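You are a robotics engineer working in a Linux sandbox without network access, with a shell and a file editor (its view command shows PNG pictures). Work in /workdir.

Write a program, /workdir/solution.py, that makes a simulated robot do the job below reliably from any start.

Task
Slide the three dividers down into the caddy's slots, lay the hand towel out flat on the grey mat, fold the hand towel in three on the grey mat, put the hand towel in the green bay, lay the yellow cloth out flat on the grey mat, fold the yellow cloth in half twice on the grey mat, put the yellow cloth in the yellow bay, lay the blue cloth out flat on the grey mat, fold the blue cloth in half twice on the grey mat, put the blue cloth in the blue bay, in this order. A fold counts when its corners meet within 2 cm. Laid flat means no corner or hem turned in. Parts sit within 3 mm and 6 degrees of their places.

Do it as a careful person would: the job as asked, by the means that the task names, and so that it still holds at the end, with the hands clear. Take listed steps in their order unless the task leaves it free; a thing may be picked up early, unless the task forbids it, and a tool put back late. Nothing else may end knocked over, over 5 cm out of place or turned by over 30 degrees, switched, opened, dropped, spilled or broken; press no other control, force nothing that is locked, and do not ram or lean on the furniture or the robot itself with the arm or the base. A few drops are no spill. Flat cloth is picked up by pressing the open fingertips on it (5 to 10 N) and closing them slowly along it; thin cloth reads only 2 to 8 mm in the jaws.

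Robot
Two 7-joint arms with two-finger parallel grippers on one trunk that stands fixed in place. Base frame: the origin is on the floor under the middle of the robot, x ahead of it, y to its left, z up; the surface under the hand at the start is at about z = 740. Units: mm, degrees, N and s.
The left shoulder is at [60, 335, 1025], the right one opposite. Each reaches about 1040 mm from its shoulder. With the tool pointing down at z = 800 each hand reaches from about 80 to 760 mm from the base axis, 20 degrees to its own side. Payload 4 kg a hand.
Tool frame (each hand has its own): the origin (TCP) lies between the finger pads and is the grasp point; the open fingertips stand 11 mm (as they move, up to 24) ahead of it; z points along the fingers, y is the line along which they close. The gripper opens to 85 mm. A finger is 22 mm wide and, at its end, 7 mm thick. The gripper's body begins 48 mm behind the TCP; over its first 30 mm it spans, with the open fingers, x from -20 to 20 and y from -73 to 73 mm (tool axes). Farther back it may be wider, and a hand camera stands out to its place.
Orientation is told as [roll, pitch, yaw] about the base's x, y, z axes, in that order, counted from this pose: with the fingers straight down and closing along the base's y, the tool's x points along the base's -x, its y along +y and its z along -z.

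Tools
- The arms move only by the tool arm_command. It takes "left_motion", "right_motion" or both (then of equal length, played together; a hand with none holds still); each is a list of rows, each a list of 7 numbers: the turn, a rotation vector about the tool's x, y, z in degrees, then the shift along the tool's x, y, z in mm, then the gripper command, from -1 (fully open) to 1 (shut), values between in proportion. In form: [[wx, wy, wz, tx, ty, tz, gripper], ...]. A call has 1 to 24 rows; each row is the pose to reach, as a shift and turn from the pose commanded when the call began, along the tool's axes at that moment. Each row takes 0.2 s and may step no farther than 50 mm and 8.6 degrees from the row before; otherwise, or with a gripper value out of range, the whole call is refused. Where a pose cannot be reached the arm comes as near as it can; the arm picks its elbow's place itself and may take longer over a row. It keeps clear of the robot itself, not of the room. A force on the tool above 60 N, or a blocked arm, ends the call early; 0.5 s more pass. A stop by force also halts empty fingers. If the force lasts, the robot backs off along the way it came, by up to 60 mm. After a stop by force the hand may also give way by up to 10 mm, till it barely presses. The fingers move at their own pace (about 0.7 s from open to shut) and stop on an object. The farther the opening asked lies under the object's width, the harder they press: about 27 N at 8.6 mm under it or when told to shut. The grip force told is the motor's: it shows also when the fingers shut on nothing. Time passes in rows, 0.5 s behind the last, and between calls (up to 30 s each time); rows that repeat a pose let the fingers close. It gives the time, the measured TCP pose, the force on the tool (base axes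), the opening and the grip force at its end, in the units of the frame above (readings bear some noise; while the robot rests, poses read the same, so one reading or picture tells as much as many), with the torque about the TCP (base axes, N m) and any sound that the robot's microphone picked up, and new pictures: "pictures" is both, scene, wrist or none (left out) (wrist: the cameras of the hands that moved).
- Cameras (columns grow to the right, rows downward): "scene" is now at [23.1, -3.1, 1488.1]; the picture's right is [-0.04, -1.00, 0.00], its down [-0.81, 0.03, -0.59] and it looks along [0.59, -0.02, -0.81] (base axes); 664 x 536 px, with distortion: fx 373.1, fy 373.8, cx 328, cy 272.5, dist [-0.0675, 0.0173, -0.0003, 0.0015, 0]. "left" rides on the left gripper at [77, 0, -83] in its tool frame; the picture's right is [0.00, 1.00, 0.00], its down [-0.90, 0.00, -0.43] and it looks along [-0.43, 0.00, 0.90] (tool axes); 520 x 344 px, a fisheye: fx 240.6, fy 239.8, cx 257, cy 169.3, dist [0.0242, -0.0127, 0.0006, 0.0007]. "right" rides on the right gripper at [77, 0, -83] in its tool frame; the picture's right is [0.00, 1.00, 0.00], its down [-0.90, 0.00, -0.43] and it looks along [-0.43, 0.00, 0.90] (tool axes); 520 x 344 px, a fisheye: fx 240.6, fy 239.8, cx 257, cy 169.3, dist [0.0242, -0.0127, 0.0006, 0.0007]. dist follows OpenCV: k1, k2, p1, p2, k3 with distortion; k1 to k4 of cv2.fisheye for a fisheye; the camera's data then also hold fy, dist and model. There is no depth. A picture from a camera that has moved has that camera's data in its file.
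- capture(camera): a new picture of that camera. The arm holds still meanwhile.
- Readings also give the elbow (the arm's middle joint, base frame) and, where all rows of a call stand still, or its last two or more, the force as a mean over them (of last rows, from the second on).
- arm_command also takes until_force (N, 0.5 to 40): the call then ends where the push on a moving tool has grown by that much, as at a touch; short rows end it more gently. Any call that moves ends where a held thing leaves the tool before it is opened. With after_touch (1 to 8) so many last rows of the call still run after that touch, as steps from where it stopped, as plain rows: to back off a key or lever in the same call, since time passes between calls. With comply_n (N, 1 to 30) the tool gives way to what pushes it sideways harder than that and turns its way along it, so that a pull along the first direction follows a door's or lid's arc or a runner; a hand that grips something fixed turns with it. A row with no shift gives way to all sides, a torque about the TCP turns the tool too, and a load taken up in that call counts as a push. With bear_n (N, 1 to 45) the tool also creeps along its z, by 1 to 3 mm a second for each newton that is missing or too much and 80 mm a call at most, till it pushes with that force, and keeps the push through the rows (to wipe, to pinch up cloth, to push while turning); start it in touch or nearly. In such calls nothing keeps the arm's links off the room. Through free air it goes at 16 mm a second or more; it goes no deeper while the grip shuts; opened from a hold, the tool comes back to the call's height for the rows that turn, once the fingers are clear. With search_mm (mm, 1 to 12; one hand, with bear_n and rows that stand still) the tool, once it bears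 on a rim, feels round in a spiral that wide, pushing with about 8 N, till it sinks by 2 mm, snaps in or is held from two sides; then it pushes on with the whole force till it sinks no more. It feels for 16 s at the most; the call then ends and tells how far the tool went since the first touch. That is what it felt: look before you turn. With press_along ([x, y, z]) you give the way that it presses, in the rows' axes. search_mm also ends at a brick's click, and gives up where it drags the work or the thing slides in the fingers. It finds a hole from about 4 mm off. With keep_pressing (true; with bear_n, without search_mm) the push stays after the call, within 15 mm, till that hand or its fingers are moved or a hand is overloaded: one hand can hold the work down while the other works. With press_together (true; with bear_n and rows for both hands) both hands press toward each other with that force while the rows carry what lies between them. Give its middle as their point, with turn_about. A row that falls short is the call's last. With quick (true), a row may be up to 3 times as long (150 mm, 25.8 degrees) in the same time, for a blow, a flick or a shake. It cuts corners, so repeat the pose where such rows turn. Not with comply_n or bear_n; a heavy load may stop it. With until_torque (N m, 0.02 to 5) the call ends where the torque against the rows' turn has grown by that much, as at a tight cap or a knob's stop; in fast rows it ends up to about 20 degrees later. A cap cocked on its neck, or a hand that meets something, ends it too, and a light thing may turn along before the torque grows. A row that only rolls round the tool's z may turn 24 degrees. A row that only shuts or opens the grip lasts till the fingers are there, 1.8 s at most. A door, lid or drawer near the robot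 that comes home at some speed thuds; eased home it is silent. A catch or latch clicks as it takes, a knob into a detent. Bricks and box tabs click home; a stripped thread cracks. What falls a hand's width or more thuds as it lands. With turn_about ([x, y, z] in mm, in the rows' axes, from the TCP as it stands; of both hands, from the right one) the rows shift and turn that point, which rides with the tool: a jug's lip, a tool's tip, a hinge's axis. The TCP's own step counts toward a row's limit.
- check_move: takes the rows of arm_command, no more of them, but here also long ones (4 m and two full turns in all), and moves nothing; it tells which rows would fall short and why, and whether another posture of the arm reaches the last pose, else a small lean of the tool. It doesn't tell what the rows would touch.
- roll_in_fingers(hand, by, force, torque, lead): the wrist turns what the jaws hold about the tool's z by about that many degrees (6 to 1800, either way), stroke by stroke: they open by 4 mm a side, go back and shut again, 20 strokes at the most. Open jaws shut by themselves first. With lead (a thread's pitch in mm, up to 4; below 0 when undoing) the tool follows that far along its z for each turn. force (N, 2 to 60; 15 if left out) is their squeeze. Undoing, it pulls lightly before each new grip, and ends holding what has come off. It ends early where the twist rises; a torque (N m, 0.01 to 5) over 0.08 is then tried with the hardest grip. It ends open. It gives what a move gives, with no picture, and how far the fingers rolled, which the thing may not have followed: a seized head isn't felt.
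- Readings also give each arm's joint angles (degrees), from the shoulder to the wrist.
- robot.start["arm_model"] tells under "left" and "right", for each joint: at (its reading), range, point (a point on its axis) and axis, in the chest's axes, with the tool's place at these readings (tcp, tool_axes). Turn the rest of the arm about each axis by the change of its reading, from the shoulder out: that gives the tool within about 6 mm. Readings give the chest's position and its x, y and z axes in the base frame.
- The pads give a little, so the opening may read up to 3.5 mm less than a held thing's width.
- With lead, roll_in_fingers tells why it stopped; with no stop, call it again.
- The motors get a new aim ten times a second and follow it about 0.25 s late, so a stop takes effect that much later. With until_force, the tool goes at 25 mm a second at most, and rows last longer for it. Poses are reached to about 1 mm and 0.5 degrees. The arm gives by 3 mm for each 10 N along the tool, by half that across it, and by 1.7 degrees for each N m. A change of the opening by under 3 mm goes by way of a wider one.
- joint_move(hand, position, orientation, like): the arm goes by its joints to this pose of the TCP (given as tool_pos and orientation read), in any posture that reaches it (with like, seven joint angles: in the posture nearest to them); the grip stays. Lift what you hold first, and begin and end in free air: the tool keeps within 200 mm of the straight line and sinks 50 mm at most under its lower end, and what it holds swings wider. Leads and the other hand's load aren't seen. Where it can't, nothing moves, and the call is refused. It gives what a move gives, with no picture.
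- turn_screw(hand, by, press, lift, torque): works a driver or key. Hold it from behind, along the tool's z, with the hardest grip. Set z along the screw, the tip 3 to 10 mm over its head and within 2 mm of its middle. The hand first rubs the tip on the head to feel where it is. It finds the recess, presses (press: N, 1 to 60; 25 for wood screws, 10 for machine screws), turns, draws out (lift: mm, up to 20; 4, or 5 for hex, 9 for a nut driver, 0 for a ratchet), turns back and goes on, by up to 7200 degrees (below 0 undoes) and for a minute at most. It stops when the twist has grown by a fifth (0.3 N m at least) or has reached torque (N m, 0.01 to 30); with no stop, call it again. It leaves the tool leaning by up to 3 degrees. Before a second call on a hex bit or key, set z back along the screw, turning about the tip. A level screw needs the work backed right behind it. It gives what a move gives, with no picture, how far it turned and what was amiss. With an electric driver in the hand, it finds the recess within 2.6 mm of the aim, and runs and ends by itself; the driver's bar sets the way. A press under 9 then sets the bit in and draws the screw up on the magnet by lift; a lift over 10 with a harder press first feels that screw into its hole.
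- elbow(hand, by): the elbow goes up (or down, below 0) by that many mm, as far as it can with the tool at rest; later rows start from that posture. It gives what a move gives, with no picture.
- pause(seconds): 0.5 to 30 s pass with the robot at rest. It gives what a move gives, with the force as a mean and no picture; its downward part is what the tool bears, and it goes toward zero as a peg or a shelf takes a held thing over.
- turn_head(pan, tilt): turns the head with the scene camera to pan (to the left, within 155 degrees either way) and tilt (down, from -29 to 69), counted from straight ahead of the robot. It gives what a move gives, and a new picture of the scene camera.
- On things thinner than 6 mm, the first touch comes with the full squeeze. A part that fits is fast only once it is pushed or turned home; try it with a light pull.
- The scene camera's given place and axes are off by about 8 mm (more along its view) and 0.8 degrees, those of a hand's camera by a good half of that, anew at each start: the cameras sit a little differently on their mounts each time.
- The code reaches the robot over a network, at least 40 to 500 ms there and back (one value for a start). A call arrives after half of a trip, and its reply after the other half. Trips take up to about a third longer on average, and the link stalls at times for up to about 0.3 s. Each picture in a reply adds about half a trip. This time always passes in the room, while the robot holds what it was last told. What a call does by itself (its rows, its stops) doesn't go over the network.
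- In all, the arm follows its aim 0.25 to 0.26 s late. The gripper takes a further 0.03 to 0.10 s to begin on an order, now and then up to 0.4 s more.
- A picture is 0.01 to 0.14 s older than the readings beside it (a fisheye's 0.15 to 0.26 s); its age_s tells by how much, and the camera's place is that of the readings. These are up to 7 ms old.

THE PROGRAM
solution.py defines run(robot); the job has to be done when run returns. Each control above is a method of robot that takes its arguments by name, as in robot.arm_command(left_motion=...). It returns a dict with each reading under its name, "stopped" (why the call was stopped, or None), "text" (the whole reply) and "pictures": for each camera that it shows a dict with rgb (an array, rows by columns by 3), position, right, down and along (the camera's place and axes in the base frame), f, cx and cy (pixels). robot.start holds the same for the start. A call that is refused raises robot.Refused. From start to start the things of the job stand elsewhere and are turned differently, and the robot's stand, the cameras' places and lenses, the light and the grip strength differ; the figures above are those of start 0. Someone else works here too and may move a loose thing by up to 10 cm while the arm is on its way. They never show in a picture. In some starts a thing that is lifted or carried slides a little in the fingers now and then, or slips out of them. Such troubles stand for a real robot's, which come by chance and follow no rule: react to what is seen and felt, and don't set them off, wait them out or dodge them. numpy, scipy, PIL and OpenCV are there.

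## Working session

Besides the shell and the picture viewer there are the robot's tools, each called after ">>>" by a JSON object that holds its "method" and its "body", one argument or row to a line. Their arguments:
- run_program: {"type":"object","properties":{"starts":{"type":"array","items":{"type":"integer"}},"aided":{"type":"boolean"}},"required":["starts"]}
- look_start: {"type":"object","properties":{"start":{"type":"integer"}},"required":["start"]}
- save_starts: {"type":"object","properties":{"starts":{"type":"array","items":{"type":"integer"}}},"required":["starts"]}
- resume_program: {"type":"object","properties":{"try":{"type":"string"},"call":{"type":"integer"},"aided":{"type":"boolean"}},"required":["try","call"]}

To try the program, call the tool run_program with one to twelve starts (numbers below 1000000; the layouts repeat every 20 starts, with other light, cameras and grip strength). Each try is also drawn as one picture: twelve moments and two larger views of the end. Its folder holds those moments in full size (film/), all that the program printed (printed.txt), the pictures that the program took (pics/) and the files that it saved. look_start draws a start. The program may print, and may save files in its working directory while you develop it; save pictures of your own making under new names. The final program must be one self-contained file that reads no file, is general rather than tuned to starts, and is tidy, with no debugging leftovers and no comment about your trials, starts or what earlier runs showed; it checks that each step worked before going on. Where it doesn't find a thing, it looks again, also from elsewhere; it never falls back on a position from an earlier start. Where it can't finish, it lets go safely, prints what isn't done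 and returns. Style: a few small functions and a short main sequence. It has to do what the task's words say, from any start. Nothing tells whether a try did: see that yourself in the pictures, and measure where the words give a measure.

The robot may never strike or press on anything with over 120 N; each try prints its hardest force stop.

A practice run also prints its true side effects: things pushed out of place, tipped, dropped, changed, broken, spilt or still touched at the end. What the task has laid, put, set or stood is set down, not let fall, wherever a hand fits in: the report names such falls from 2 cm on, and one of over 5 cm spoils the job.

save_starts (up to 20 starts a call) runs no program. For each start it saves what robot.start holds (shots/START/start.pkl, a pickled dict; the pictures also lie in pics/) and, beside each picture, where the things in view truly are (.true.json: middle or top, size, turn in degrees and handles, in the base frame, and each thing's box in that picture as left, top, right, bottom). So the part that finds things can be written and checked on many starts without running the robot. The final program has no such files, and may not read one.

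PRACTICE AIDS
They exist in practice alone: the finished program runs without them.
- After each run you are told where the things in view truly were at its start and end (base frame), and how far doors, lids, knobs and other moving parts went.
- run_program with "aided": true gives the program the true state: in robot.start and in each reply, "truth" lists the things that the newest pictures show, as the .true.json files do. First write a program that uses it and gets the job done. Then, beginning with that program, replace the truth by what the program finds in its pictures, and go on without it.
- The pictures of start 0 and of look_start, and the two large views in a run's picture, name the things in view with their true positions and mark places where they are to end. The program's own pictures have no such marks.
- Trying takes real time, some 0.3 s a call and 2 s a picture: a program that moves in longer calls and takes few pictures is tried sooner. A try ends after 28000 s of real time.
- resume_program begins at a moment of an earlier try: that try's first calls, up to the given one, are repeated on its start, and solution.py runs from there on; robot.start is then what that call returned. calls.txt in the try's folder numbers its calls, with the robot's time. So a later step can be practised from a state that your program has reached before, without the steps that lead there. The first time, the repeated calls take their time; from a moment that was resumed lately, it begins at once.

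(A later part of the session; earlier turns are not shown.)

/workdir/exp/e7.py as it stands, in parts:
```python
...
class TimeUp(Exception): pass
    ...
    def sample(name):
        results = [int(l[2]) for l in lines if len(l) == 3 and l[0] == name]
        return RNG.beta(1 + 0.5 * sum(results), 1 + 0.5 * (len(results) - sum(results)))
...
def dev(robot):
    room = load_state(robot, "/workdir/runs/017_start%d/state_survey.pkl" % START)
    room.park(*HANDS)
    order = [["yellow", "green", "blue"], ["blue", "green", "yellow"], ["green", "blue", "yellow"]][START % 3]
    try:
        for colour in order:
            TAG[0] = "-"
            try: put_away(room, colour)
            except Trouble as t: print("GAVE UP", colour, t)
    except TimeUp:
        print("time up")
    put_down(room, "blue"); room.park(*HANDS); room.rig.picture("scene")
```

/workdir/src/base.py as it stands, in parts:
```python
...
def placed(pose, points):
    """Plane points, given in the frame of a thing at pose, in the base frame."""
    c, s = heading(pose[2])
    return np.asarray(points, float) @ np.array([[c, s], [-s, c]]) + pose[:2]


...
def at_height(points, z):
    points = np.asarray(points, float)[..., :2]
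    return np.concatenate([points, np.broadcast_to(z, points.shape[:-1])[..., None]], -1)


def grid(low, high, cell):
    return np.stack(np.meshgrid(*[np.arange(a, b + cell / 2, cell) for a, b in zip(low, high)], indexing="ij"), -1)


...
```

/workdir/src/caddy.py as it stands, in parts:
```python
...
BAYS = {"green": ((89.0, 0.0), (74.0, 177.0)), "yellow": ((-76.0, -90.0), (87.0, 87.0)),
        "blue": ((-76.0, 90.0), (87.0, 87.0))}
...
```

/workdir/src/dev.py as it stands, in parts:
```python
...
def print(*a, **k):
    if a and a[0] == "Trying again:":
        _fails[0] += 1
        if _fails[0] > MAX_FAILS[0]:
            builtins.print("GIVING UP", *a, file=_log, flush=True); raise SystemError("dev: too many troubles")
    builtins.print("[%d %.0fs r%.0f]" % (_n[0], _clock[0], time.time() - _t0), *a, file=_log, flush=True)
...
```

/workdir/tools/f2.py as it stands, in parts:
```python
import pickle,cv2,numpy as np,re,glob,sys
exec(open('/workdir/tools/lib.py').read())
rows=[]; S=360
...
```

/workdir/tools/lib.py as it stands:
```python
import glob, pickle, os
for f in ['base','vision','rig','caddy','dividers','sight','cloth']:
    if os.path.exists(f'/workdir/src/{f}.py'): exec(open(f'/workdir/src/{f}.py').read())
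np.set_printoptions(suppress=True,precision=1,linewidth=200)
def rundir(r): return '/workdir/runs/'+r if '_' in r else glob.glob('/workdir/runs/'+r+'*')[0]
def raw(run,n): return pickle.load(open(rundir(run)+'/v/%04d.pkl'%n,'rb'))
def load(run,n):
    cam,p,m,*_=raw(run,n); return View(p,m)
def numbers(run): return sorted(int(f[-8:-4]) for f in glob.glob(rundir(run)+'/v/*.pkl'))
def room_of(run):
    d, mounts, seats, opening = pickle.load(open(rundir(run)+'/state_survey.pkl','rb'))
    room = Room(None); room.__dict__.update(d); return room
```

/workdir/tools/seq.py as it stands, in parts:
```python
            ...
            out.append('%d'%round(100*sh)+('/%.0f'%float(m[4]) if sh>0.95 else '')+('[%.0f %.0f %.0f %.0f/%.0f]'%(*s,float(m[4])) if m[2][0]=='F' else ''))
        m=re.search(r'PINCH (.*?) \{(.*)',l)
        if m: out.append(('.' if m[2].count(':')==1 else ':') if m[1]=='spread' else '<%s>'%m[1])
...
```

>>> {"method": "run_program", "body": {
  "starts": [301,302,303,304,305,306,307,308,309,310,311,312]
}}

```text
start 301: the program ran to its end; ended at 1294 s after 548 calls; force stops 0; side effects: none; picture: runs/018_start301/film.png
truly, at the start (base frame, mm): divider middle [627.0, 328.0, 759.0], turned -86.0 degrees; divider middle [665.0, 331.0, 759.0], turned -86.0 degrees; divider middle [703.0, 334.0, 759.0], turned -86.0 degrees; hand towel middle [724.0, 56.0, 756.0]; grey mat top [660.0, -40.0, 740.0], turned 90.0 degrees; green bay top [532.0, -165.0, 744.0], turned -90.0 degrees; yellow cloth middle [753.0, -295.0, 760.0]; yellow bay top [366.0, -255.0, 744.0], turned -90.0 degrees; blue cloth middle [697.0, -147.0, 759.0]; blue bay top [366.0, -75.0, 744.0], turned -90.0 degrees; cloth caddy middle [442.0, -165.0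, 757.0], turned -90.0 degrees; divider holder middle [665.0, 331.0, 748.0], turned -86.0 degrees; orange t-shirt middle [396.0, -517.0, 766.0]; shirt basket middle [520.0, -525.0, 765.0], turned -90.0 degrees; orange t-shirt middle [635.0, -509.0, 770.0]
truly, at the end (base frame, mm): divider middle [627.0, 328.0, 759.0], turned -86.0 degrees; divider middle [665.0, 331.0, 759.0], turned -86.0 degrees; divider middle [703.0, 334.0, 759.0], turned -86.0 degrees; hand towel middle [531.0, -175.0, 754.0]; grey mat top [660.0, -40.0, 740.0], turned 90.0 degrees; green bay top [532.0, -174.0, 744.0], turned -90.0 degrees; yellow cloth middle [424.0, 213.0, 743.0]; yellow bay top [368.0, -265.0, 744.0], turned -90.0 degrees; blue cloth middle [343.0, -87.0, 759.0]; blue bay top [366.0, -85.0, 744.0], turned -90.0 degrees; orange t-shirt middle [396.0, -517.0, 766.0]; shirt basket middle [520.0, -525.0, 765.0], turned -90.0 degrees; cloth caddy middle [443.0, -175.0, 757.0], turned -90.0 degrees; control knob middle [541.0, 687.0, 752.0], turned -90.0 degrees; orange t-shirt middle [635.0, -509.0, 770.0]; control knob middle [541.0, 743.0, 752.0], turned -90.0 degrees

start 302: the program ran to its end; ended at 1320 s after 550 calls; force stops 0; side effects: none; picture: runs/018_start302/film.png
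truly, at the start (base frame, mm): divider middle [630.0, 373.0, 759.0], turned -91.0 degrees; divider middle [668.0, 372.0, 759.0], turned -91.0 degrees; divider middle [706.0, 372.0, 759.0], turned -91.0 degrees; hand towel middle [724.0, 56.0, 756.0]; grey mat top [660.0, -40.0, 740.0], turned 90.0 degrees; green bay top [532.0, -165.0, 744.0], turned -90.0 degrees; yellow cloth middle [753.0, -295.0, 760.0]; yellow bay top [366.0, -255.0, 744.0], turned -90.0 degrees; blue cloth middle [697.0, -147.0, 759.0]; blue bay top [366.0, -75.0, 744.0], turned -90.0 degrees; cloth caddy middle [442.0, -165.0, 757.0], turned -90.0 degrees; divider holder middle [668.0, 372.0, 748.0], turned -91.0 degrees; orange t-shirt middle [396.0, -517.0, 766.0]; shirt basket middle [520.0, -525.0, 765.0], turned -90.0 degrees; orange t-shirt middle [635.0, -509.0, 770.0]
truly, at the end (base frame, mm): divider middle [630.0, 373.0, 759.0], turned -91.0 degrees; divider middle [668.0, 372.0, 759.0], turned -91.0 degrees; divider middle [706.0, 372.0, 759.0], turned -91.0 degrees; hand towel middle [539.0, -212.0, 754.0]; grey mat top [660.0, -40.0, 740.0], turned 90.0 degrees; green bay top [532.0, -214.0, 744.0], turned -90.0 degrees; yellow cloth middle [753.0, -295.0, 760.0]; yellow bay top [368.0, -305.0, 744.0], turned -90.0 degrees; blue cloth middle [405.0, 221.0, 743.0]; blue bay top [366.0, -125.0, 744.0], turned -90.0 degrees; orange t-shirt middle [394.0, -527.0, 766.0]; shirt basket middle [519.0, -535.0, 765.0], turned -90.0 degrees; cloth caddy middle [443.0, -214.0, 757.0], turned -90.0 degrees; control knob middle [541.0, 687.0, 752.0], turned -90.0 degrees; orange t-shirt middle [633.0, -517.0, 770.0]; control knob middle [541.0, 743.0, 752.0], turned -90.0 degrees

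start 303: the program ran to its end; ended at 1313 s after 533 calls; force stops 0; side effects: none; picture: runs/018_start303/film.png
truly, at the start (base frame, mm): divider middle [582.0, 263.0, 759.0], turned -87.0 degrees; divider middle [620.0, 264.0, 759.0], turned -87.0 degrees; divider middle [658.0, 266.0, 759.0], turned -87.0 degrees; hand towel middle [674.0, 6.0, 756.0]; grey mat top [610.0, -90.0, 740.0], turned 90.0 degrees; green bay top [482.0, -215.0, 744.0], turned -90.0 degrees; yellow cloth middle [703.0, -345.0, 760.0]; yellow bay top [316.0, -305.0, 744.0], turned -90.0 degrees; blue cloth middle [647.0, -197.0, 759.0]; blue bay top [316.0, -125.0, 744.0], turned -90.0 degrees; cloth caddy middle [392.0, -215.0, 757.0], turned -90.0 degrees; divider holder middle [620.0, 264.0, 748.0], turned -87.0 degrees; orange t-shirt middle [346.0, -567.0, 766.0]; orange t-shirt middle [585.0, -559.0, 770.0]; shirt basket middle [470.0, -575.0, 765.0], turned -90.0 degrees
truly, at the end (base frame, mm): divider middle [582.0, 263.0, 759.0], turned -87.0 degrees; divider middle [620.0, 264.0, 759.0], turned -87.0 degrees; divider middle [658.0, 266.0, 759.0], turned -87.0 degrees; hand towel middle [477.0, -210.0, 754.0]; grey mat top [610.0, -90.0, 740.0], turned 90.0 degrees; green bay top [482.0, -216.0, 744.0], turned -90.0 degrees; yellow cloth middle [302.0, -309.0, 755.0]; yellow bay top [316.0, -305.0, 744.0], turned -90.0 degrees; blue cloth middle [375.0, 283.0, 755.0]; blue bay top [316.0, -125.0, 744.0], turned -90.0 degrees; orange t-shirt middle [346.0, -567.0, 766.0]; control knob middle [491.0, 637.0, 752.0], turned -90.0 degrees; cloth caddy middle [392.0, -215.0, 757.0], turned -90.0 degrees; shirt basket middle [470.0, -575.0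, 765.0], turned -90.0 degrees; control knob middle [491.0, 693.0, 752.0], turned -90.0 degrees; fuse middle [545.0, 628.0, 753.0], turned -90.0 degrees

start 304: the program ran to its end; ended at 1296 s after 511 calls; force stops 0; side effects: none; picture: runs/018_start304/film.png
truly, at the start (base frame, mm): divider middle [628.0, 347.0, 759.0], turned -113.0 degrees; divider middle [663.0, 332.0, 759.0], turned -113.0 degrees; divider middle [698.0, 317.0, 759.0], turned -113.0 degrees; hand towel middle [724.0, 56.0, 756.0]; grey mat top [660.0, -40.0, 740.0], turned 90.0 degrees; green bay top [532.0, -165.0, 744.0], turned -90.0 degrees; yellow cloth middle [753.0, -295.0, 760.0]; yellow bay top [366.0, -255.0, 744.0], turned -90.0 degrees; blue cloth middle [697.0, -147.0, 759.0]; blue bay top [366.0, -75.0, 744.0], turned -90.0 degrees; cloth caddy middle [442.0, -165.0, 757.0], turned -90.0 degrees; divider holder middle [663.0, 332.0, 748.0], turned -113.0 degrees; orange t-shirt middle [396.0, -517.0, 766.0]; shirt basket middle [520.0, -525.0, 765.0], turned -90.0 degrees; orange t-shirt middle [635.0, -509.0, 770.0]
truly, at the end (base frame, mm): divider middle [628.0, 347.0, 759.0], turned -113.0 degrees; divider middle [663.0, 332.0, 759.0], turned -113.0 degrees; divider middle [698.0, 317.0, 759.0], turned -113.0 degrees; hand towel middle [724.0, 56.0, 756.0]; grey mat top [660.0, -40.0, 740.0], turned 90.0 degrees; green bay top [532.0, -174.0, 744.0], turned -90.0 degrees; yellow cloth middle [753.0, -295.0, 760.0]; yellow bay top [367.0, -264.0, 744.0], turned -90.0 degrees; blue cloth middle [471.0, 270.0, 741.0]; blue bay top [366.0, -84.0, 744.0], turned -90.0 degrees; orange t-shirt middle [396.0, -517.0, 766.0]; shirt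 basket middle [520.0, -525.0, 765.0], turned -90.0 degrees; cloth caddy middle [442.0, -174.0, 757.0], turned -90.0 degrees; control knob middle [541.0, 687.0, 752.0], turned -90.0 degrees; orange t-shirt middle [635.0, -509.0, 770.0]; control knob middle [541.0, 743.0, 752.0], turned -90.0 degrees

start 305: the program ran to its end; ended at 1298 s after 506 calls; force stops 0; side effects: caddy was pushed out of place; picture: runs/018_start305/film.png
truly, at the start (base frame, mm): divider middle [627.0, 351.0, 759.0], turned -90.0 degrees; divider middle [665.0, 350.0, 759.0], turned -90.0 degrees; divider middle [703.0, 350.0, 759.0], turned -90.0 degrees; hand towel middle [724.0, 56.0, 756.0]; grey mat top [660.0, -40.0, 740.0], turned 90.0 degrees; green bay top [531.0, -165.0, 744.0], turned -90.0 degrees; yellow cloth middle [752.0, -295.0, 760.0]; yellow bay top [366.0, -255.0, 744.0], turned -90.0 degrees; blue cloth middle [697.0, -147.0, 759.0]; blue bay top [366.0, -75.0, 744.0], turned -90.0 degrees; cloth caddy middle [442.0, -165.0, 757.0], turned -90.0 degrees; orange t-shirt middle [635.0, -509.0, 770.0]; shirt basket middle [520.0, -525.0, 765.0], turned -90.0 degrees; orange t-shirt middle [396.0, -517.0, 766.0]; divider holder middle [665.0, 350.0, 748.0], turned -90.0 degrees
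truly, at the end (base frame, mm): divider middle [627.0, 351.0, 759.0], turned -90.0 degrees; divider middle [665.0, 350.0, 759.0], turned -90.0 degrees; divider middle [703.0, 350.0, 759.0], turned -90.0 degrees; hand towel middle [531.0, -210.0, 756.0]; grey mat top [660.0, -40.0, 740.0], turned 90.0 degrees; green bay top [534.0, -215.0, 744.0], turned -89.0 degrees; yellow cloth middle [752.0, -295.0, 760.0]; yellow bay top [369.0, -307.0, 744.0], turned -89.0 degrees; blue cloth middle [420.0, 235.0, 741.0]; blue bay top [367.0, -127.0, 744.0], turned -89.0 degrees; orange t-shirt middle [397.0, -528.0, 766.0]; shirt basket middle [522.0, -536.0, 765.0], turned -89.0 degrees; cloth caddy middle [444.0, -216.0, 757.0], turned -89.0 degrees; control knob middle [541.0, 687.0, 752.0], turned -90.0 degrees; orange t-shirt middle [636.0, -518.0, 770.0]; control knob middle [541.0, 743.0, 752.0], turned -90.0 degrees

start 306: the program ran to its end; ended at 1301 s after 501 calls; force stops 0; side effects: caddy was pushed out of place; picture: runs/018_start306/film.png
truly, at the start (base frame, mm): divider middle [630.0, 369.0, 759.0], turned -97.0 degrees; divider middle [668.0, 364.0, 759.0], turned -97.0 degrees; divider middle [706.0, 360.0, 759.0], turned -97.0 degrees; hand towel middle [724.0, 56.0, 756.0]; grey mat top [660.0, -40.0, 740.0], turned 90.0 degrees; green bay top [532.0, -165.0, 744.0], turned -90.0 degrees; yellow cloth middle [753.0, -295.0, 760.0]; yellow bay top [366.0, -255.0, 744.0], turned -90.0 degrees; blue cloth middle [697.0, -147.0, 759.0]; blue bay top [366.0, -75.0, 744.0], turned -90.0 degrees; control knob middle [541.0, 687.0, 752.0], turned -90.0 degrees; control knob middle [541.0, 743.0, 752.0], turned -90.0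 degrees; fuse middle [595.0, 678.0, 753.0], turned -90.0 degrees; relay middle [607.0, 743.0, 761.0], turned -75.0 degrees; fuse middle [637.0, 678.0, 753.0], turned -90.0 degrees; cloth caddy middle [442.0, -165.0, 757.0], turned -90.0 degrees
truly, at the end (base frame, mm): divider middle [630.0, 369.0, 759.0], turned -97.0 degrees; divider middle [668.0, 364.0, 759.0], turned -97.0 degrees; divider middle [706.0, 360.0, 759.0], turned -97.0 degrees; hand towel middle [724.0, 56.0, 756.0]; grey mat top [660.0, -40.0, 740.0], turned 90.0 degrees; green bay top [533.0, -217.0, 744.0], turned -89.0 degrees; yellow cloth middle [416.0, 199.0, 743.0]; yellow bay top [369.0, -311.0, 744.0], turned -89.0 degrees; blue cloth middle [697.0, -147.0, 759.0]; blue bay top [365.0, -131.0, 744.0], turned -89.0 degrees; orange t-shirt middle [400.0, -532.0, 766.0]; cloth caddy middle [443.0, -219.0, 757.0], turned -89.0 degrees; shirt basket middle [525.0, -539.0, 765.0], turned -89.0 degrees; control knob middle [541.0, 687.0, 752.0], turned -90.0 degrees; orange t-shirt middle [639.0, -519.0, 770.0]; control knob middle [541.0, 743.0, 752.0], turned -90.0 degrees

start 307: the program ran to its end; ended at 1303 s after 531 calls; force stops 0; side effects: none; picture: runs/018_start307/film.png
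truly, at the start (base frame, mm): divider middle [628.0, 360.0, 759.0], turned -100.0 degrees; divider middle [665.0, 354.0, 759.0], turned -100.0 degrees; divider middle [703.0, 347.0, 759.0], turned -100.0 degrees; hand towel middle [724.0, 56.0, 756.0]; grey mat top [660.0, -40.0, 740.0], turned 90.0 degrees; green bay top [532.0, -165.0, 744.0], turned -90.0 degrees; yellow cloth middle [753.0, -295.0, 760.0]; yellow bay top [366.0, -255.0, 744.0], turned -90.0 degrees; blue cloth middle [697.0, -147.0, 759.0]; blue bay top [366.0, -75.0, 744.0], turned -90.0 degrees; cloth caddy middle [442.0, -165.0, 757.0], turned -90.0 degrees; orange t-shirt middle [396.0, -517.0, 766.0]; orange t-shirt middle [635.0, -509.0, 770.0]; shirt basket middle [520.0, -525.0, 765.0], turned -90.0 degrees
truly, at the end (base frame, mm): divider middle [629.0, 360.0, 759.0], turned -100.0 degrees; divider middle [666.0, 354.0, 759.0], turned -100.0 degrees; divider middle [703.0, 347.0, 759.0], turned -100.0 degrees; hand towel middle [724.0, 56.0, 756.0]; grey mat top [660.0, -40.0, 740.0], turned 90.0 degrees; green bay top [530.0, -203.0, 744.0], turned -90.0 degrees; yellow cloth middle [753.0, -295.0, 760.0]; yellow bay top [364.0, -292.0, 744.0], turned -90.0 degrees; blue cloth middle [413.0, 263.0, 743.0]; blue bay top [365.0, -112.0, 744.0], turned -90.0 degrees; orange t-shirt middle [396.0, -517.0, 766.0]; shirt basket middle [520.0, -525.0, 765.0], turned -90.0 degrees; cloth caddy middle [440.0, -203.0, 757.0], turned -90.0 degrees; control knob middle [541.0, 687.0, 752.0], turned -90.0 degrees; orange t-shirt middle [635.0, -509.0, 770.0]; control knob middle [541.0, 743.0, 752.0], turned -90.0 degrees

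start 308: the program ran to its end; ended at 1449 s after 562 calls; force stops 0; side effects: none; picture: runs/018_start308/film.png
truly, at the start (base frame, mm): divider middle [637.0, 307.0, 759.0], turned -78.0 degrees; divider middle [674.0, 315.0, 759.0], turned -78.0 degrees; divider middle [711.0, 323.0, 759.0], turned -78.0 degrees; hand towel middle [724.0, 56.0, 756.0]; grey mat top [660.0, -40.0, 740.0], turned 90.0 degrees; green bay top [531.0, -165.0, 744.0], turned -90.0 degrees; yellow cloth middle [752.0, -295.0, 760.0]; yellow bay top [366.0, -255.0, 744.0], turned -90.0 degrees; blue cloth middle [697.0, -147.0, 759.0]; blue bay top [366.0, -75.0, 744.0], turned -90.0 degrees; cloth caddy middle [442.0, -165.0, 757.0], turned -90.0 degrees; divider holder middle [674.0, 315.0, 748.0], turned -78.0 degrees; orange t-shirt middle [396.0, -517.0, 766.0]; shirt basket middle [520.0, -525.0, 765.0], turned -90.0 degrees; orange t-shirt middle [635.0, -509.0, 770.0]
truly, at the end (base frame, mm): divider middle [637.0, 307.0, 759.0], turned -78.0 degrees; divider middle [674.0, 315.0, 759.0], turned -78.0 degrees; divider middle [711.0, 323.0, 759.0], turned -78.0 degrees; hand towel middle [524.0, -190.0, 753.0]; grey mat top [660.0, -40.0, 740.0], turned 90.0 degrees; green bay top [532.0, -197.0, 744.0], turned -90.0 degrees; yellow cloth middle [752.0, -295.0, 760.0]; yellow bay top [366.0, -288.0, 744.0], turned -90.0 degrees; blue cloth middle [464.0, 183.0, 745.0]; blue bay top [366.0, -108.0, 744.0], turned -90.0 degrees; orange t-shirt middle [396.0, -517.0, 766.0]; shirt basket middle [520.0, -525.0, 765.0], turned -90.0 degrees; cloth caddy middle [442.0, -198.0, 757.0], turned -90.0 degrees; control knob middle [541.0, 687.0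, 752.0], turned -90.0 degrees; orange t-shirt middle [635.0, -509.0, 770.0]; control knob middle [541.0, 743.0, 752.0], turned -90.0 degrees

start 309: the program ran to its end; ended at 1334 s after 511 calls; force stops 0; side effects: none; picture: runs/018_start309/film.png
truly, at the start (base frame, mm): divider middle [640.0, 382.0, 759.0], turned -96.0 degrees; divider middle [678.0, 378.0, 759.0], turned -96.0 degrees; divider middle [715.0, 374.0, 759.0], turned -96.0 degrees; hand towel middle [724.0, 56.0, 756.0]; grey mat top [660.0, -40.0, 740.0], turned 90.0 degrees; green bay top [531.0, -165.0, 744.0], turned -90.0 degrees; yellow cloth middle [752.0, -295.0, 760.0]; yellow bay top [366.0, -255.0, 744.0], turned -90.0 degrees; blue cloth middle [697.0, -147.0, 759.0]; blue bay top [366.0, -75.0, 744.0], turned -90.0 degrees; cloth caddy middle [442.0, -165.0, 757.0], turned -90.0 degrees; control knob middle [541.0, 687.0, 752.0], turned -90.0 degrees; control knob middle [541.0, 743.0, 752.0], turned -90.0 degrees; fuse middle [595.0, 678.0, 753.0], turned -90.0 degrees; relay middle [607.0, 743.0, 761.0], turned -75.0 degrees; fuse middle [637.0, 678.0, 753.0], turned -90.0 degrees
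truly, at the end (base frame, mm): divider middle [640.0, 382.0, 759.0], turned -96.0 degrees; divider middle [678.0, 378.0, 759.0], turned -96.0 degrees; divider middle [715.0, 374.0, 759.0], turned -96.0 degrees; hand towel middle [724.0, 56.0, 756.0]; grey mat top [660.0, -40.0, 740.0], turned 90.0 degrees; green bay top [531.0, -211.0, 744.0], turned -90.0 degrees; yellow cloth middle [402.0, 193.0, 742.0]; yellow bay top [366.0, -302.0, 744.0], turned -90.0 degrees; blue cloth middle [697.0, -148.0, 759.0]; blue bay top [365.0, -122.0, 744.0], turned -90.0 degrees; orange t-shirt middle [396.0, -523.0, 766.0]; shirt basket middle [521.0, -532.0, 765.0], turned -90.0 degrees; cloth caddy middle [441.0, -211.0, 757.0], turned -90.0 degrees; control knob middle [541.0, 687.0, 752.0], turned -90.0 degrees; orange t-shirt middle [635.0, -515.0, 770.0]; control knob middle [541.0, 743.0, 752.0], turned -90.0 degrees

start 310: the program ran to its end; ended at 1308 s after 464 calls; force stops 0; side effects: none; picture: runs/018_start310/film.png
truly, at the start (base frame, mm): divider middle [627.0, 350.0, 759.0], turned -95.0 degrees; divider middle [665.0, 347.0, 759.0], turned -95.0 degrees; divider middle [703.0, 344.0, 759.0], turned -95.0 degrees; hand towel middle [724.0, 56.0, 756.0]; grey mat top [660.0, -40.0, 740.0], turned 90.0 degrees; green bay top [531.0, -165.0, 744.0], turned -90.0 degrees; yellow cloth middle [752.0, -295.0, 760.0]; yellow bay top [366.0, -255.0, 744.0], turned -90.0 degrees; blue cloth middle [697.0, -147.0, 759.0]; blue bay top [366.0, -75.0, 744.0], turned -90.0 degrees; cloth caddy middle [442.0, -165.0, 757.0], turned -90.0 degrees; divider holder middle [665.0, 347.0, 748.0], turned -95.0 degrees; orange t-shirt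 middle [635.0, -509.0, 770.0]; orange t-shirt middle [396.0, -517.0, 766.0]; shirt basket middle [520.0, -525.0, 765.0], turned -90.0 degrees
truly, at the end (base frame, mm): divider middle [627.0, 350.0, 759.0], turned -95.0 degrees; divider middle [665.0, 347.0, 759.0], turned -95.0 degrees; divider middle [703.0, 344.0, 759.0], turned -95.0 degrees; hand towel middle [724.0, 56.0, 756.0]; grey mat top [660.0, -40.0, 740.0], turned 90.0 degrees; green bay top [533.0, -209.0, 744.0], turned -90.0 degrees; yellow cloth middle [752.0, -295.0, 760.0]; yellow bay top [368.0, -300.0, 744.0], turned -90.0 degrees; blue cloth middle [464.0, 244.0, 744.0]; blue bay top [367.0, -120.0, 744.0], turned -90.0 degrees; orange t-shirt middle [397.0, -522.0, 766.0]; shirt basket middle [521.0, -530.0, 765.0], turned -90.0 degrees; cloth caddy middle [444.0, -209.0, 757.0], turned -90.0 degrees; control knob middle [541.0, 687.0, 752.0], turned -90.0 degrees; orange t-shirt middle [636.0, -513.0, 770.0]; control knob middle [541.0, 743.0, 752.0], turned -90.0 degrees

start 311: the program ran to its end; ended at 1295 s after 538 calls; force stops 0; side effects: none; picture: runs/018_start311/film.png
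truly, at the start (base frame, mm): divider middle [639.0, 326.0, 759.0], turned -103.0 degrees; divider middle [676.0, 317.0, 759.0], turned -103.0 degrees; divider middle [713.0, 309.0, 759.0], turned -103.0 degrees; hand towel middle [724.0, 56.0, 756.0]; grey mat top [660.0, -40.0, 740.0], turned 90.0 degrees; green bay top [532.0, -165.0, 744.0], turned -90.0 degrees; yellow cloth middle [753.0, -295.0, 760.0]; yellow bay top [366.0, -255.0, 744.0], turned -90.0 degrees; blue cloth middle [697.0, -147.0, 759.0]; blue bay top [366.0, -75.0, 744.0], turned -90.0 degrees; divider holder middle [676.0, 317.0, 748.0], turned -103.0 degrees; cloth caddy middle [442.0, -165.0, 757.0], turned -90.0 degrees; orange t-shirt middle [396.0, -517.0, 766.0]; orange t-shirt middle [635.0, -509.0, 770.0]; shirt basket middle [520.0, -525.0, 765.0], turned -90.0 degrees
truly, at the end (base frame, mm): divider middle [639.0, 326.0, 759.0], turned -103.0 degrees; divider middle [676.0, 317.0, 759.0], turned -103.0 degrees; divider middle [713.0, 309.0, 759.0], turned -103.0 degrees; hand towel middle [550.0, -216.0, 756.0]; grey mat top [660.0, -40.0, 740.0], turned 90.0 degrees; green bay top [533.0, -215.0, 744.0], turned -90.0 degrees; yellow cloth middle [753.0, -295.0, 760.0]; yellow bay top [368.0, -306.0, 744.0], turned -90.0 degrees; blue cloth middle [437.0, 262.0, 750.0]; blue bay top [366.0, -126.0, 744.0], turned -90.0 degrees; orange t-shirt middle [397.0, -528.0, 766.0]; shirt basket middle [522.0, -536.0, 765.0], turned -90.0 degrees; cloth caddy middle [443.0, -215.0, 757.0], turned -90.0 degrees; control knob middle [541.0, 687.0, 752.0], turned -90.0 degrees; orange t-shirt middle [636.0, -519.0, 770.0]; control knob middle [541.0, 743.0, 752.0], turned -90.0 degrees

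start 312: the program ran to its end; ended at 1399 s after 562 calls; force stops 1, the hardest at 60 N; side effects: none; picture: runs/018_start312/film.png
truly, at the start (base frame, mm): divider middle [628.0, 381.0, 759.0], turned -77.0 degrees; divider middle [666.0, 390.0, 759.0], turned -77.0 degrees; divider middle [703.0, 398.0, 759.0], turned -77.0 degrees; hand towel middle [724.0, 56.0, 756.0]; grey mat top [660.0, -40.0, 740.0], turned 90.0 degrees; green bay top [532.0, -165.0, 744.0], turned -90.0 degrees; yellow cloth middle [753.0, -295.0, 760.0]; yellow bay top [366.0, -255.0, 744.0], turned -90.0 degrees; blue cloth middle [697.0, -147.0, 759.0]; blue bay top [366.0, -75.0, 744.0], turned -90.0 degrees; cloth caddy middle [442.0, -165.0, 757.0], turned -90.0 degrees; orange t-shirt middle [396.0, -517.0, 766.0]; shirt basket middle [520.0, -525.0, 765.0], turned -90.0 degrees; orange t-shirt middle [635.0, -509.0, 770.0]
truly, at the end (base frame, mm): divider middle [628.0, 381.0, 759.0], turned -77.0 degrees; divider middle [666.0, 390.0, 759.0], turned -77.0 degrees; divider middle [703.0, 398.0, 759.0], turned -77.0 degrees; hand towel middle [521.0, -186.0, 756.0]; grey mat top [660.0, -40.0, 740.0], turned 90.0 degrees; green bay top [532.0, -192.0, 744.0], turned -90.0 degrees; yellow cloth middle [362.0, -282.0, 756.0]; yellow bay top [366.0, -283.0, 744.0], turned -90.0 degrees; blue cloth middle [400.0, 180.0, 755.0]; blue bay top [366.0, -103.0, 744.0], turned -90.0 degrees; orange t-shirt middle [396.0, -517.0, 766.0]; shirt basket middle [520.0, -525.0, 765.0], turned -90.0 degrees; cloth caddy middle [442.0, -192.0, 757.0], turned -90.0 degrees; control knob middle [541.0, 687.0, 752.0], turned -90.0 degrees; orange t-shirt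 middle [635.0, -509.0, 770.0]; control knob middle [541.0, 743.0, 752.0], turned -90.0 degrees
```

```bash
cd /workdir
cat > /tmp/t.py <<'E'
import glob,re,collections,numpy as np
R=collections.defaultdict(list); T=collections.Counter()
for f in sorted(glob.glob('/workdir/runs/018_start*/log.txt')):
    for l in open(f):
        m=re.search(r'LAID (\w+) (\w) ([\d.]+) (-?\d+) (\d+) (\w+) miss \[(.*?)\] tail \[(.*?)\]',l)
        if m:
            miss=[float(x) for x in m[7].split()]; tail=[float(x) for x in m[8].split()]
            R['green' if m[1]=='green' else 'thin',m[2],m[6],int(m[5])<240 if m[1]!='green' else m[4],m[3]].append(miss+tail)
        m=re.search(r'Trying again: (.*)',l)
        if m: T[m[1]]+=1
for k in sorted(R,key=str):
    a=np.array(R[k])
    if len(a)>1: print(k,len(a),'corner ok %.2f both %.2f median %.0f tail ok %.2f'%((a[:,:2]<8).mean(),(a[:,:2]<8).all(1).mean(),np.median(a[:,:2]),(a[:,2:]<6).mean()), np.sort(a[:,:2].ravel()).astype(int)[::max(1,len(a)//6)])
print(T)
E
python3 /tmp/t.py; grep -h "STOP\|Traceback\|Error" runs/018_start*/log.txt | sed -E 's/^\[[^]]*\] //; s/row [0-9]+/row/' | cut -c1-110 | sort | uniq -c
```

```text
('green', 'K', 'True', '0', '50.0') 4 corner ok 0.88 both 0.75 median 2 tail ok 0.50 [ 0  1  1  1  3  3  4 32]
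('green', 'T', 'False', '-90', '50.0') 2 corner ok 0.50 both 0.00 median 8 tail ok 1.00 [ 4  7  8 16]
('green', 'T', 'False', '0', '50.0') 2 corner ok 0.75 both 0.50 median 4 tail ok 0.50 [ 2  4  4 13]
('green', 'T', 'True', '-90', '50.0') 3 corner ok 0.67 both 0.67 median 6 tail ok 1.00 [ 1  1  5  6 23 28]
('green', 'T', 'True', '0', '50.0') 4 corner ok 1.00 both 1.00 median 1 tail ok 1.00 [1 1 1 1 1 1 2 3]
('thin', 'A', 'True', True, '38.0') 5 corner ok 0.50 both 0.40 median 8 tail ok 0.50 [ 3  4  4  5  6 10 20 29 39 41]
('thin', 'A', 'True', True, '50.0') 6 corner ok 0.50 both 0.33 median 8 tail ok 0.75 [ 0  1  1  2  2  6 10 12 27 40 41 41]
('thin', 'B', 'False', True, '38.0') 4 corner ok 0.25 both 0.25 median 20 tail ok 0.88 [ 3  3  9 18 22 23 32 44]
('thin', 'B', 'False', True, '50.0') 3 corner ok 0.00 both 0.00 median 20 tail ok 0.33 [10 16 18 22 25 36]
('thin', 'C', 'True', True, '38.0') 11 corner ok 0.36 both 0.00 median 9 tail ok 0.23 [ 1  1  2  2  3  4  4  6  8  8  9  9  9 12 15 15 18 19 32 35 38 63]
('thin', 'C', 'True', True, '50.0') 12 corner ok 0.38 both 0.17 median 9 tail ok 0.58 [ 2  3  4  6  7  8 10 11 13 39 42 46]
('thin', 'D', 'False', True, '50.0') 9 corner ok 0.22 both 0.11 median 18 tail ok 0.44 [ 1  7  7  7  9 12 15 16 18 19 19 19 19 22 24 46 51 67]
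('thin', 'E', 'True', True, '38.0') 9 corner ok 0.44 both 0.22 median 12 tail ok 0.67 [ 1  3  4  5  5  5  6  7  8 16 16 22 31 36 38 48 58 62]
('thin', 'E', 'True', True, '50.0') 17 corner ok 0.44 both 0.29 median 10 tail ok 0.62 [ 0  2  3  3  4  5  5  7  9 11 13 15 22 23 30 40 56]
('thin', 'F', 'False', True, '38.0') 6 corner ok 0.50 both 0.33 median 9 tail ok 0.42 [ 1  1  1  2  3  4 14 15 21 27 33 58]
('thin', 'F', 'False', True, '50.0') 7 corner ok 0.14 both 0.00 median 20 tail ok 0.50 [ 5  6 13 16 17 18 20 21 23 27 38 41 63 70]
('thin', 'J', 'True', True, '38.0') 8 corner ok 0.31 both 0.12 median 20 tail ok 0.69 [ 3  3  5  7  7  9 10 18 22 23 37 39 43 44 44 60]
('thin', 'J', 'True', True, '50.0') 8 corner ok 0.50 both 0.25 median 8 tail ok 0.81 [ 0  1  2  2  2  3  5  6 10 10 10 14 20 21 22 23]
('thin', 'K', 'False', True, '38.0') 5 corner ok 0.20 both 0.00 median 14 tail ok 0.50 [ 3  7  9 12 12 15 16 21 22 28]
('thin', 'K', 'False', True, '50.0') 3 corner ok 0.17 both 0.00 median 17 tail ok 0.83 [ 5  8 15 19 22 41]
Counter({'the cloth is not in the fingers': 39, 'the arms would meet': 10, "the arms are in each other's way": 8, 'the caddy is not where it was': 2, 'the green cloth is not to be seen whole': 1})
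     17 STOP stopped in row (left hand): the held thing left the tool; the commanded pose is now the measured one
      7 STOP stopped in row (right hand): the arm was blocked (forearm on the robot's body); the commanded pose is now
      1 STOP stopped in row (right hand): the force on the tool passed its limit at 60 N (the readings are from after 
     11 STOP stopped in row (right hand): the held thing left the tool; the commanded pose is now the measured one
```

```bash
cd /workdir; grep -H "MOVED\|STOWED\|after F[123]\|after S" runs/018_start*/log.txt | grep -v MOVED | sed -E 's/runs.018_start//; s/.log.txt:\[([0-9]+) [^]]*\]/:\1/; s/SEEN //; s/ share.*//; s/\.[0-9]//g' | grep -v "S look" | cut -c1-90; cat tools/sel.py | head -20
```

```text
301:65 blue after F1 [120 248 123 244. ] misfit 4
301:77 blue after F2 [125 118 122 128] misfit 4
301:92 blue after S sp 48 4 20 30 low [123.  115 124 137] misfit 9
301:105 blue after S sp 64 5 16 20 low [112  92 120 126] misfit 14
301:119 blue after S sp 64 5 16 20 low [ 88  97 129.  123] misfit 13
301:132 blue after S sp 48 4 20 30 up [121 109 133 109] misfit 8
301:145 blue after S sp 36 5 10 20 up [112 131.  155 107] misfit 20
301:160 STOWED blue SR sp 36 5 10 20 low
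301:283 green after F3 low [124 251 122 257] misfit 6
301:382 green after F3 low [103 253 112 258] misfit 4
301:403 green after S en 45 12 10 25 up [115 259 113 265] misfit 6
301:418 green after S en 45 12 10 25 low [130 265 114 260] misfit 6
301:434 green after S sp 52 9 10 22 up [128 250 114 253] misfit 6
301:449 STOWED green SR en 34 9 10 30 low
302:69 green after F3 low [105 255 111 260] misfit 4
302:86 green after S en 60 9 10 22 low [116 257 117 256] misfit 7
302:99 green after S sp 52 9 10 22 up [109 256 113.  270] misfit 5
302:114 green after S en 45 12 10 25 up [115 264.  119 266] misfit 7
302:128 STOWED green SR en 60 9 10 22 up
303:140 yellow after F1 [121 244 122.  242] misfit 5
303:153 yellow after F2 [121 116 120.  122] misfit 5
303:169 yellow after S sp 36 5 10 20 up [128.  120 122 126] misfit 6
303:183 yellow after S sp 36 5 10 20 low [121 125 122 123. ] misfit 5
303:196 yellow after S sp 48 4 20 30 up [125 129 120 126] misfit 10
303:208 yellow after S sp 26 6 10 35 low [115 122 121 128. ] misfit 7
303:226 yellow after S sp 64 5 16 20 up [116 124 135 127] misfit 11
303:248 STOWED yellow SR sp 48 4 20 30 up
303:344 green after F3 low [129 241 109 268] misfit 13
303:402 green after F3 low [108 248 105 263] misfit 4
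303:423 green after S en 45 12 10 25 low [117 259 125 256] misfit 4
303:437 green after S en 60 9 10 22 up [123 271 123 250] misfit 7
303:451 green after S sp 52 9 10 22 up [113 261 118 261] misfit 4
303:465 STOWED green SR en 60 9 10 22 low
304:299 blue after F1 [121 248 122 243] misfit 5
304:311 blue after F2 [129 125 121 123] misfit 5
304:328 blue after S sp 48 7 10 20 low [124 129.  121 120] misfit 6
304:341 blue after S sp 48 7 10 20 up [126 127 117.  124] misfit 4
304:354 blue after S sp 48 4 10 20 up [124 126 124 119] misfit 7
304:367 blue after S sp 36 5 10 20 up [120.  114 126 127] misfit 11
304:382 blue after S sp 26 6 10 35 low [116 114 130 133] misfit 12
305:79 green after F3 up [117 254 111 259] misfit 6
305:101 green after S sp 52 9 10 22 low [121 256 109 257] misfit 10
305:115 green after S en 45 9 10 22 low [121 259 117 270] misfit 16
305:132 green after S en 34 9 10 30 low [ 91 271.  127 247] misfit 24
305:147 STOWED green SR en 60 9 10 22 up
306:57 yellow after F1 [123 244.  123.  244] misfit 4
306:68 yellow after F2 [ 93 117.  126 130] misfit 11
306:308 yellow after F1 [121 249 123 244] misfit 4
306:321 yellow after F2 [125 132 121 121] misfit 5
308:86 green after F3 up [122.  250 129.  257] misfit 10
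308:146 green after F3 up [117 259 121.  256] misfit 10
308:164 green after S en 45 9 10 22 up [118 254 126 263] misfit 4
308:177 green after S en 60 9 10 22 low [120 250 130 265] misfit 5
308:191 green after S en 45 9 10 22 up [115 256 127 261. ] misfit 5
308:205 STOWED green SR en 45 9 10 22 up
308:324 blue after F1 [122 248.  122 242] misfit 4
308:335 blue after F2 [123 122 123 125] misfit 4
308:350 blue after S sp 48 4 20 30 low [127 123 120 130] misfit 14
308:363 blue after S sp 36 5 10 20 up [132 128 130 123] misfit 10
308:375 blue after S sp 36 5 10 20 up [133 122 132 124] misfit 14
308:512 blue after F1 [120 247 122 243] misfit 2
308:526 blue after F2 [125 121 120 126] misfit 5
308:544 blue after S sp 48 4 20 30 low [122 122 121 125] misfit 3
309:159 yellow after F1 [121 244 118 244] misfit 4
309:170 yellow after F2 [115 126 122 142] misfit 14
310:141 blue after F1 [120 245 122 241] misfit 3
310:152 blue after F2 [121 123 122 122] misfit 4
310:167 blue after S sp 48 4 20 30 up [119 117 127 124] misfit 10
310:185 blue after S sp 26 6 10 35 low [114.   97 153 148] misfit 26
310:354 blue after F1 [122 247 121 241] misfit 3
310:365 blue after F2 [121 122 119 124. ] misfit 3
310:383 blue after S sp 48 4 10 20 up [127 116 113 120. ] misfit 11
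310:398 blue after S sp 64 5 16 20 up [110 120 121 120] misfit 8
310:411 blue after S sp 64 5 16 20 up [108 120 119 117] misfit 15
311:71 green after F3 low [117 248 102 252] misfit 6
311:89 green after S en 60 9 10 22 up [117 255 109 256. ] misfit 4
311:105 green after S en 45 12 10 25 up [113 250 114 248] misfit 8
311:122 green after S en 34 9 10 30 low [119 259 123 253. ] misfit 7
311:136 STOWED green SR sp 52 9 10 22 up
312:127 yellow after F1 [120 244 121 243] misfit 3
312:139 yellow after F2 [117 121 124 121] misfit 6
312:154 yellow after S sp 64 5 16 20 up [107 107 124 121] misfit 9
312:169 yellow after S sp 48 4 20 30 up [ 90 131 135 140] misfit 7
312:182 yellow after S sp 48 4 10 20 low [104 111 124 136] misfit 15
312:195 yellow after S sp 36 5 10 20 low [109 129 125 135] misfit 8
312:208 yellow after S sp 36 5 10 20 up [111 137.  124 157] misfit 11
312:225 STOWED yellow SR sp 36 5 10 20 up
312:307 green after F3 low [103 251 106 263] misfit 4
312:328 green after S sp 52 9 10 22 low [106 264 103 263. ] misfit 3
312:343 green after S sp 52 9 10 22 up [105 262 103.  265] misfit 3
312:358 green after S sp 52 9 10 22 low [103 260 102 267] misfit 4
312:374 STOWED green SR en 34 9 10 30 low
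312:477 blue after F1 [122 245 121 244] misfit 2
312:488 blue after F2 [129 123 121 122] misfit 8
312:505 blue after S sp 64 5 16 20 low [108 124 144 119] misfit 12
312:518 blue after S sp 36 5 10 20 up [116 123 132 136] misfit 11
312:532 blue after S sp 48 4 10 20 up [129 110.  129 129] misfit 9
312:545 blue after S sp 64 5 16 20 up [ 97 108 132 131] misfit 17
312:558 blue after S sp 36 5 10 20 low [101 110 128 139] misfit 22
import sys, cv2, numpy as np, glob, re
# sel.py run scale cols regex [after] starts... : o/ pictures drawn at log lines that match, plus the next one(s)
run, sc, cols, rx, after = sys.argv[1], float(sys.argv[2]), int(sys.argv[3]), sys.argv[4], int(sys.argv[5]); ims=[]
for s in sys.argv[6:]:
    d='/workdir/runs/%s_start%s'%(run,s); have=sorted(int(f[-8:-4]) for f in glob.glob(d+'/o/*.png')); want=set()
    for l in open(d+'/log.txt'):
        if re.search(rx,l):
            n=int(l[1:].split()[0]); want|=set([h for h in have if h>=n][:after+1])
    ims+=[cv2.resize(cv2.imread(d+'/o/%04d.png'%n),None,fx=sc,fy=sc,interpolation=cv2.INTER_AREA) for n in sorted(want)]
ims+=[ims[0]*0]*(-len(ims)%cols)
cv2.imwrite('/workdir/view/m.png',np.vstack([np.hstack(ims[i:i+cols]) for i in range(0,len(ims),cols)]))
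```

```bash
cd /workdir; python3 tools/sel.py 018 0.75 6 "MOVED (blue|yellow)|STOWED (blue|yellow)" 0 301 303 304 308 310
```

```text
(no output)
```

View /workdir/view/m.png

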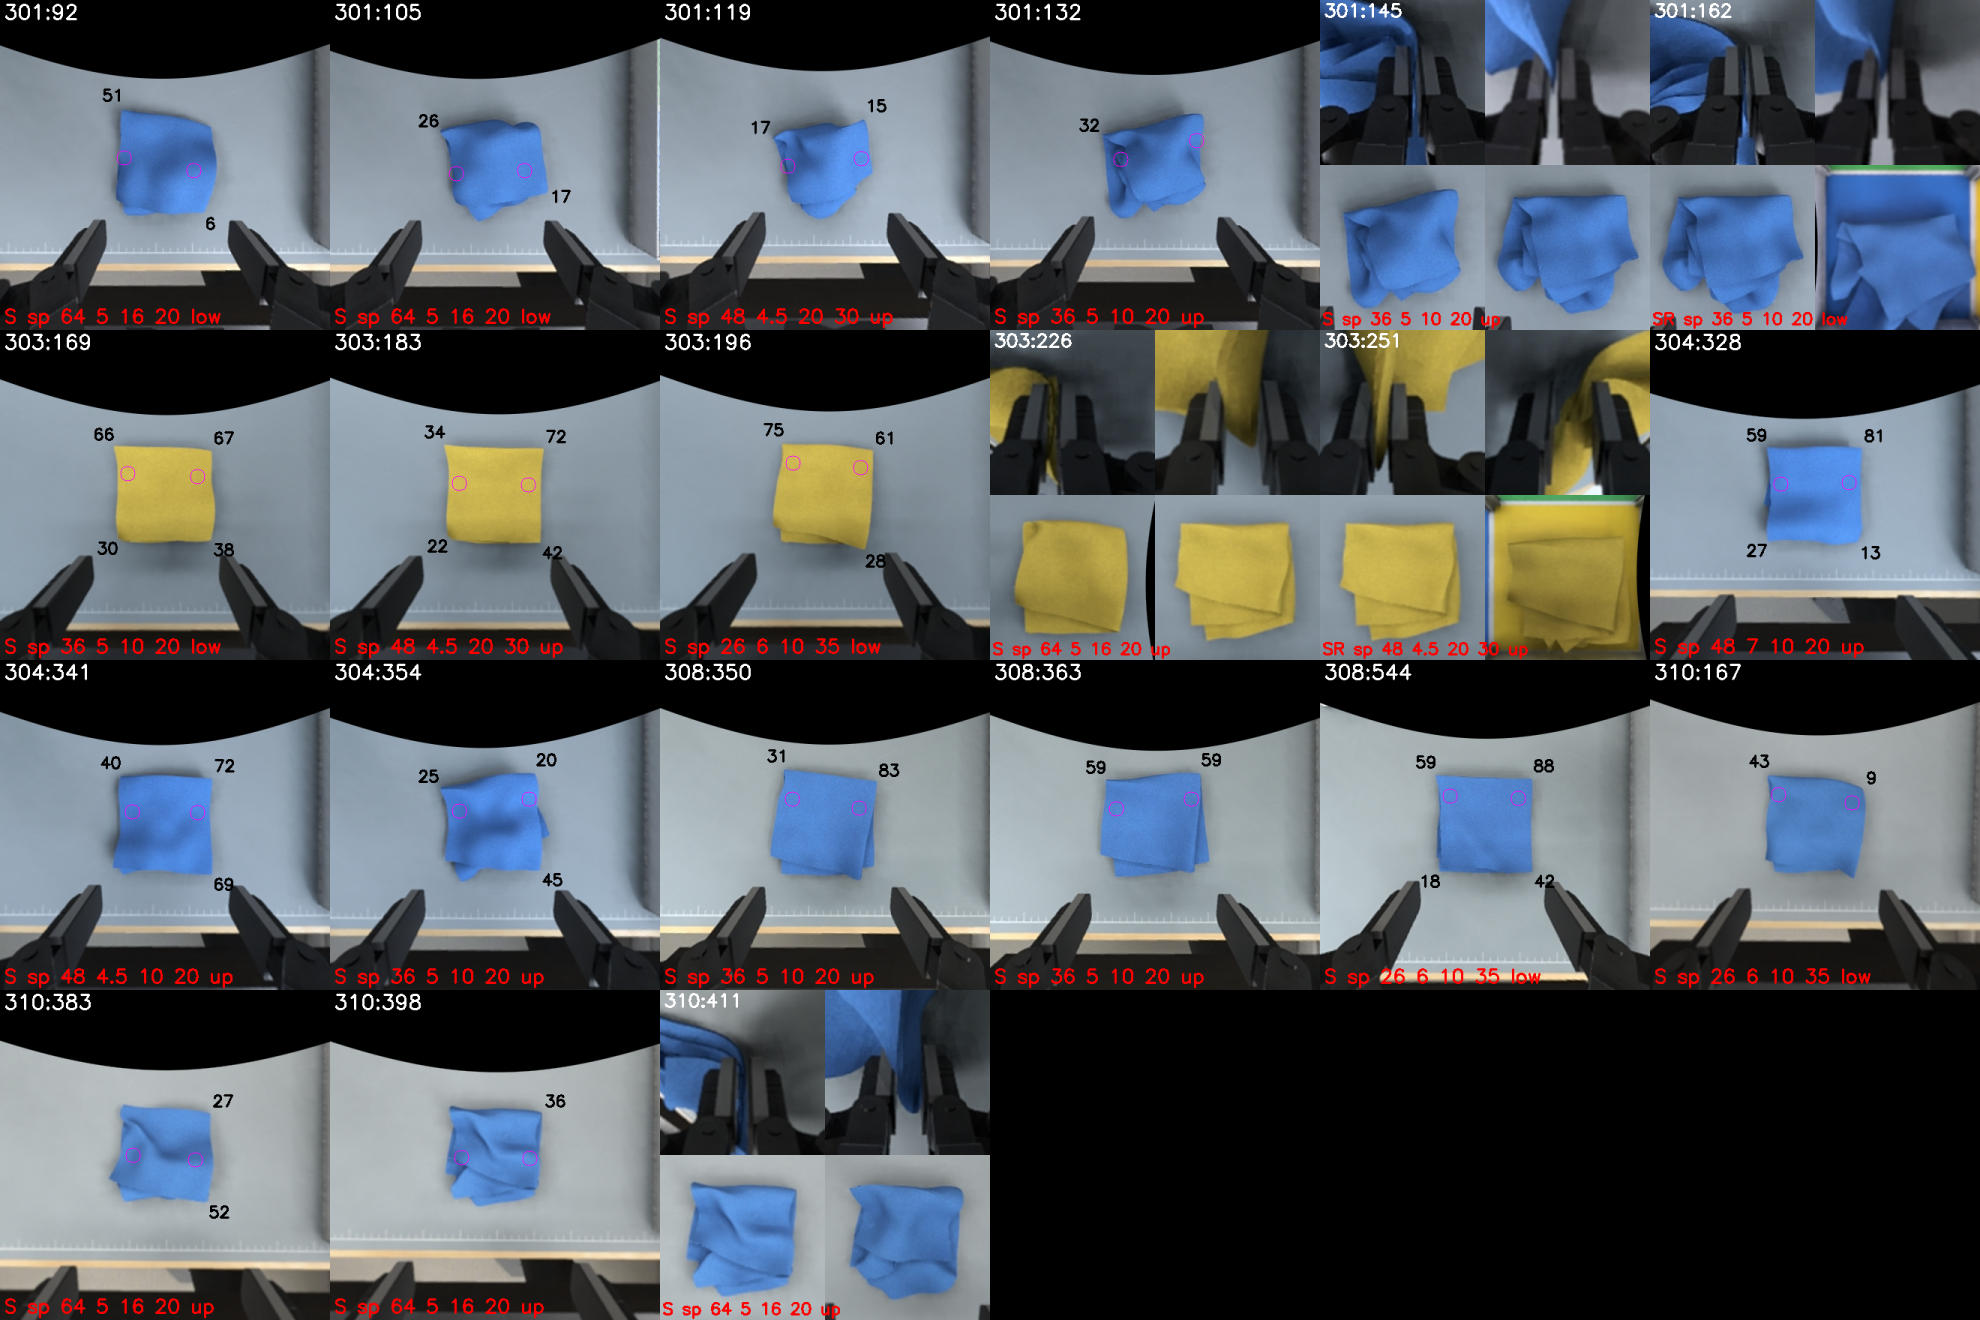

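```bash
cd /workdir; cat > tools/moves.py <<'E'
# moves.py RUN thin|green maxindex size cols [starts]: before, both grips, after for each stack move
import sys,re
exec(open('/workdir/tools/lib.py').read())
run,kind,most,S,cols=sys.argv[1],sys.argv[2],int(sys.argv[3]),int(sys.argv[4]),int(sys.argv[5]); tiles=[]
def flat(d,n,mid,half,z):
    v=load(d,n); pts=grid(mid-half,mid+half,2*half/(S-1))[:S,:S]; im=v.sample(v.rgb,at_height(pts,z))[::-1,::-1].astype(np.float32)
    return (im+1.2*(im-cv2.GaussianBlur(im,(0,0),5))).clip(0,255).astype(np.uint8)
for f in sorted(glob.glob('/workdir/runs/%s_start*/log.txt'%run)):
    d=f.split('/')[-2]
    if sys.argv[6:] and d[-3:] not in sys.argv[6:]: continue
    have=numbers(d); k=0; pin=None; room=room_of('017_start'+d[-3:]) if not os.path.exists(f[:-7]+'state_survey.pkl') else room_of(d)
    for l in open(f):
        n=int(l[1:].split()[0]) if l[0]=='[' and l[1].isdigit() else 0
        m=re.search(r'SEEN (\w+) after (.*?) \[.* at \[(.*)\]',l)
        if m:
            colour=m[1]; now=(n,np.array(m[3].split(),float)); half=155 if colour=='green' else 85
            if m[2].startswith('F'): k=0
        if 'PINCH S' in l: pin=(n,re.search(r'PINCH (.*?) \{',l)[1],re.findall(r'\], ([\d.]+)\)',l),now); k+=1
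        if pin and ('MOVED' in l or 'STOWED' in l):
            if (colour=='green')==(kind=='green') and k<=most:
                if 'STOWED' in l: now=(min(h for h in have if h>n),placed(room.caddy,BAYS[colour][0]))
                micro=[cv2.resize(raw(d,h)[1]['rgb'][150:270,227:287],(S//2,S),interpolation=cv2.INTER_CUBIC) for h in have if pin[0]<h<=pin[0]+2]
                im=np.ascontiguousarray(np.hstack([flat(d,*pin[3],half,room.mat+5),*micro,flat(d,*now,half,room.mat+5)])[...,::-1])
                cv2.putText(im,'%s#%d %s w%s'%(d[-3:],k,pin[1][2:],'/'.join(pin[2])),(2,14),0,0.5,(0,0,255),1,cv2.LINE_AA); tiles.append(cv2.copyMakeBorder(im,0,3,0,6,0))
            pin=None
tiles+=[tiles[0]*0]*(-len(tiles)%cols)
cv2.imwrite('/workdir/view/m.png',np.vstack([np.hstack(tiles[i:i+cols]) for i in range(0,len(tiles),cols)]))
E
python3 tools/moves.py 018 thin 3 200 3
```

```text
(no output)
```

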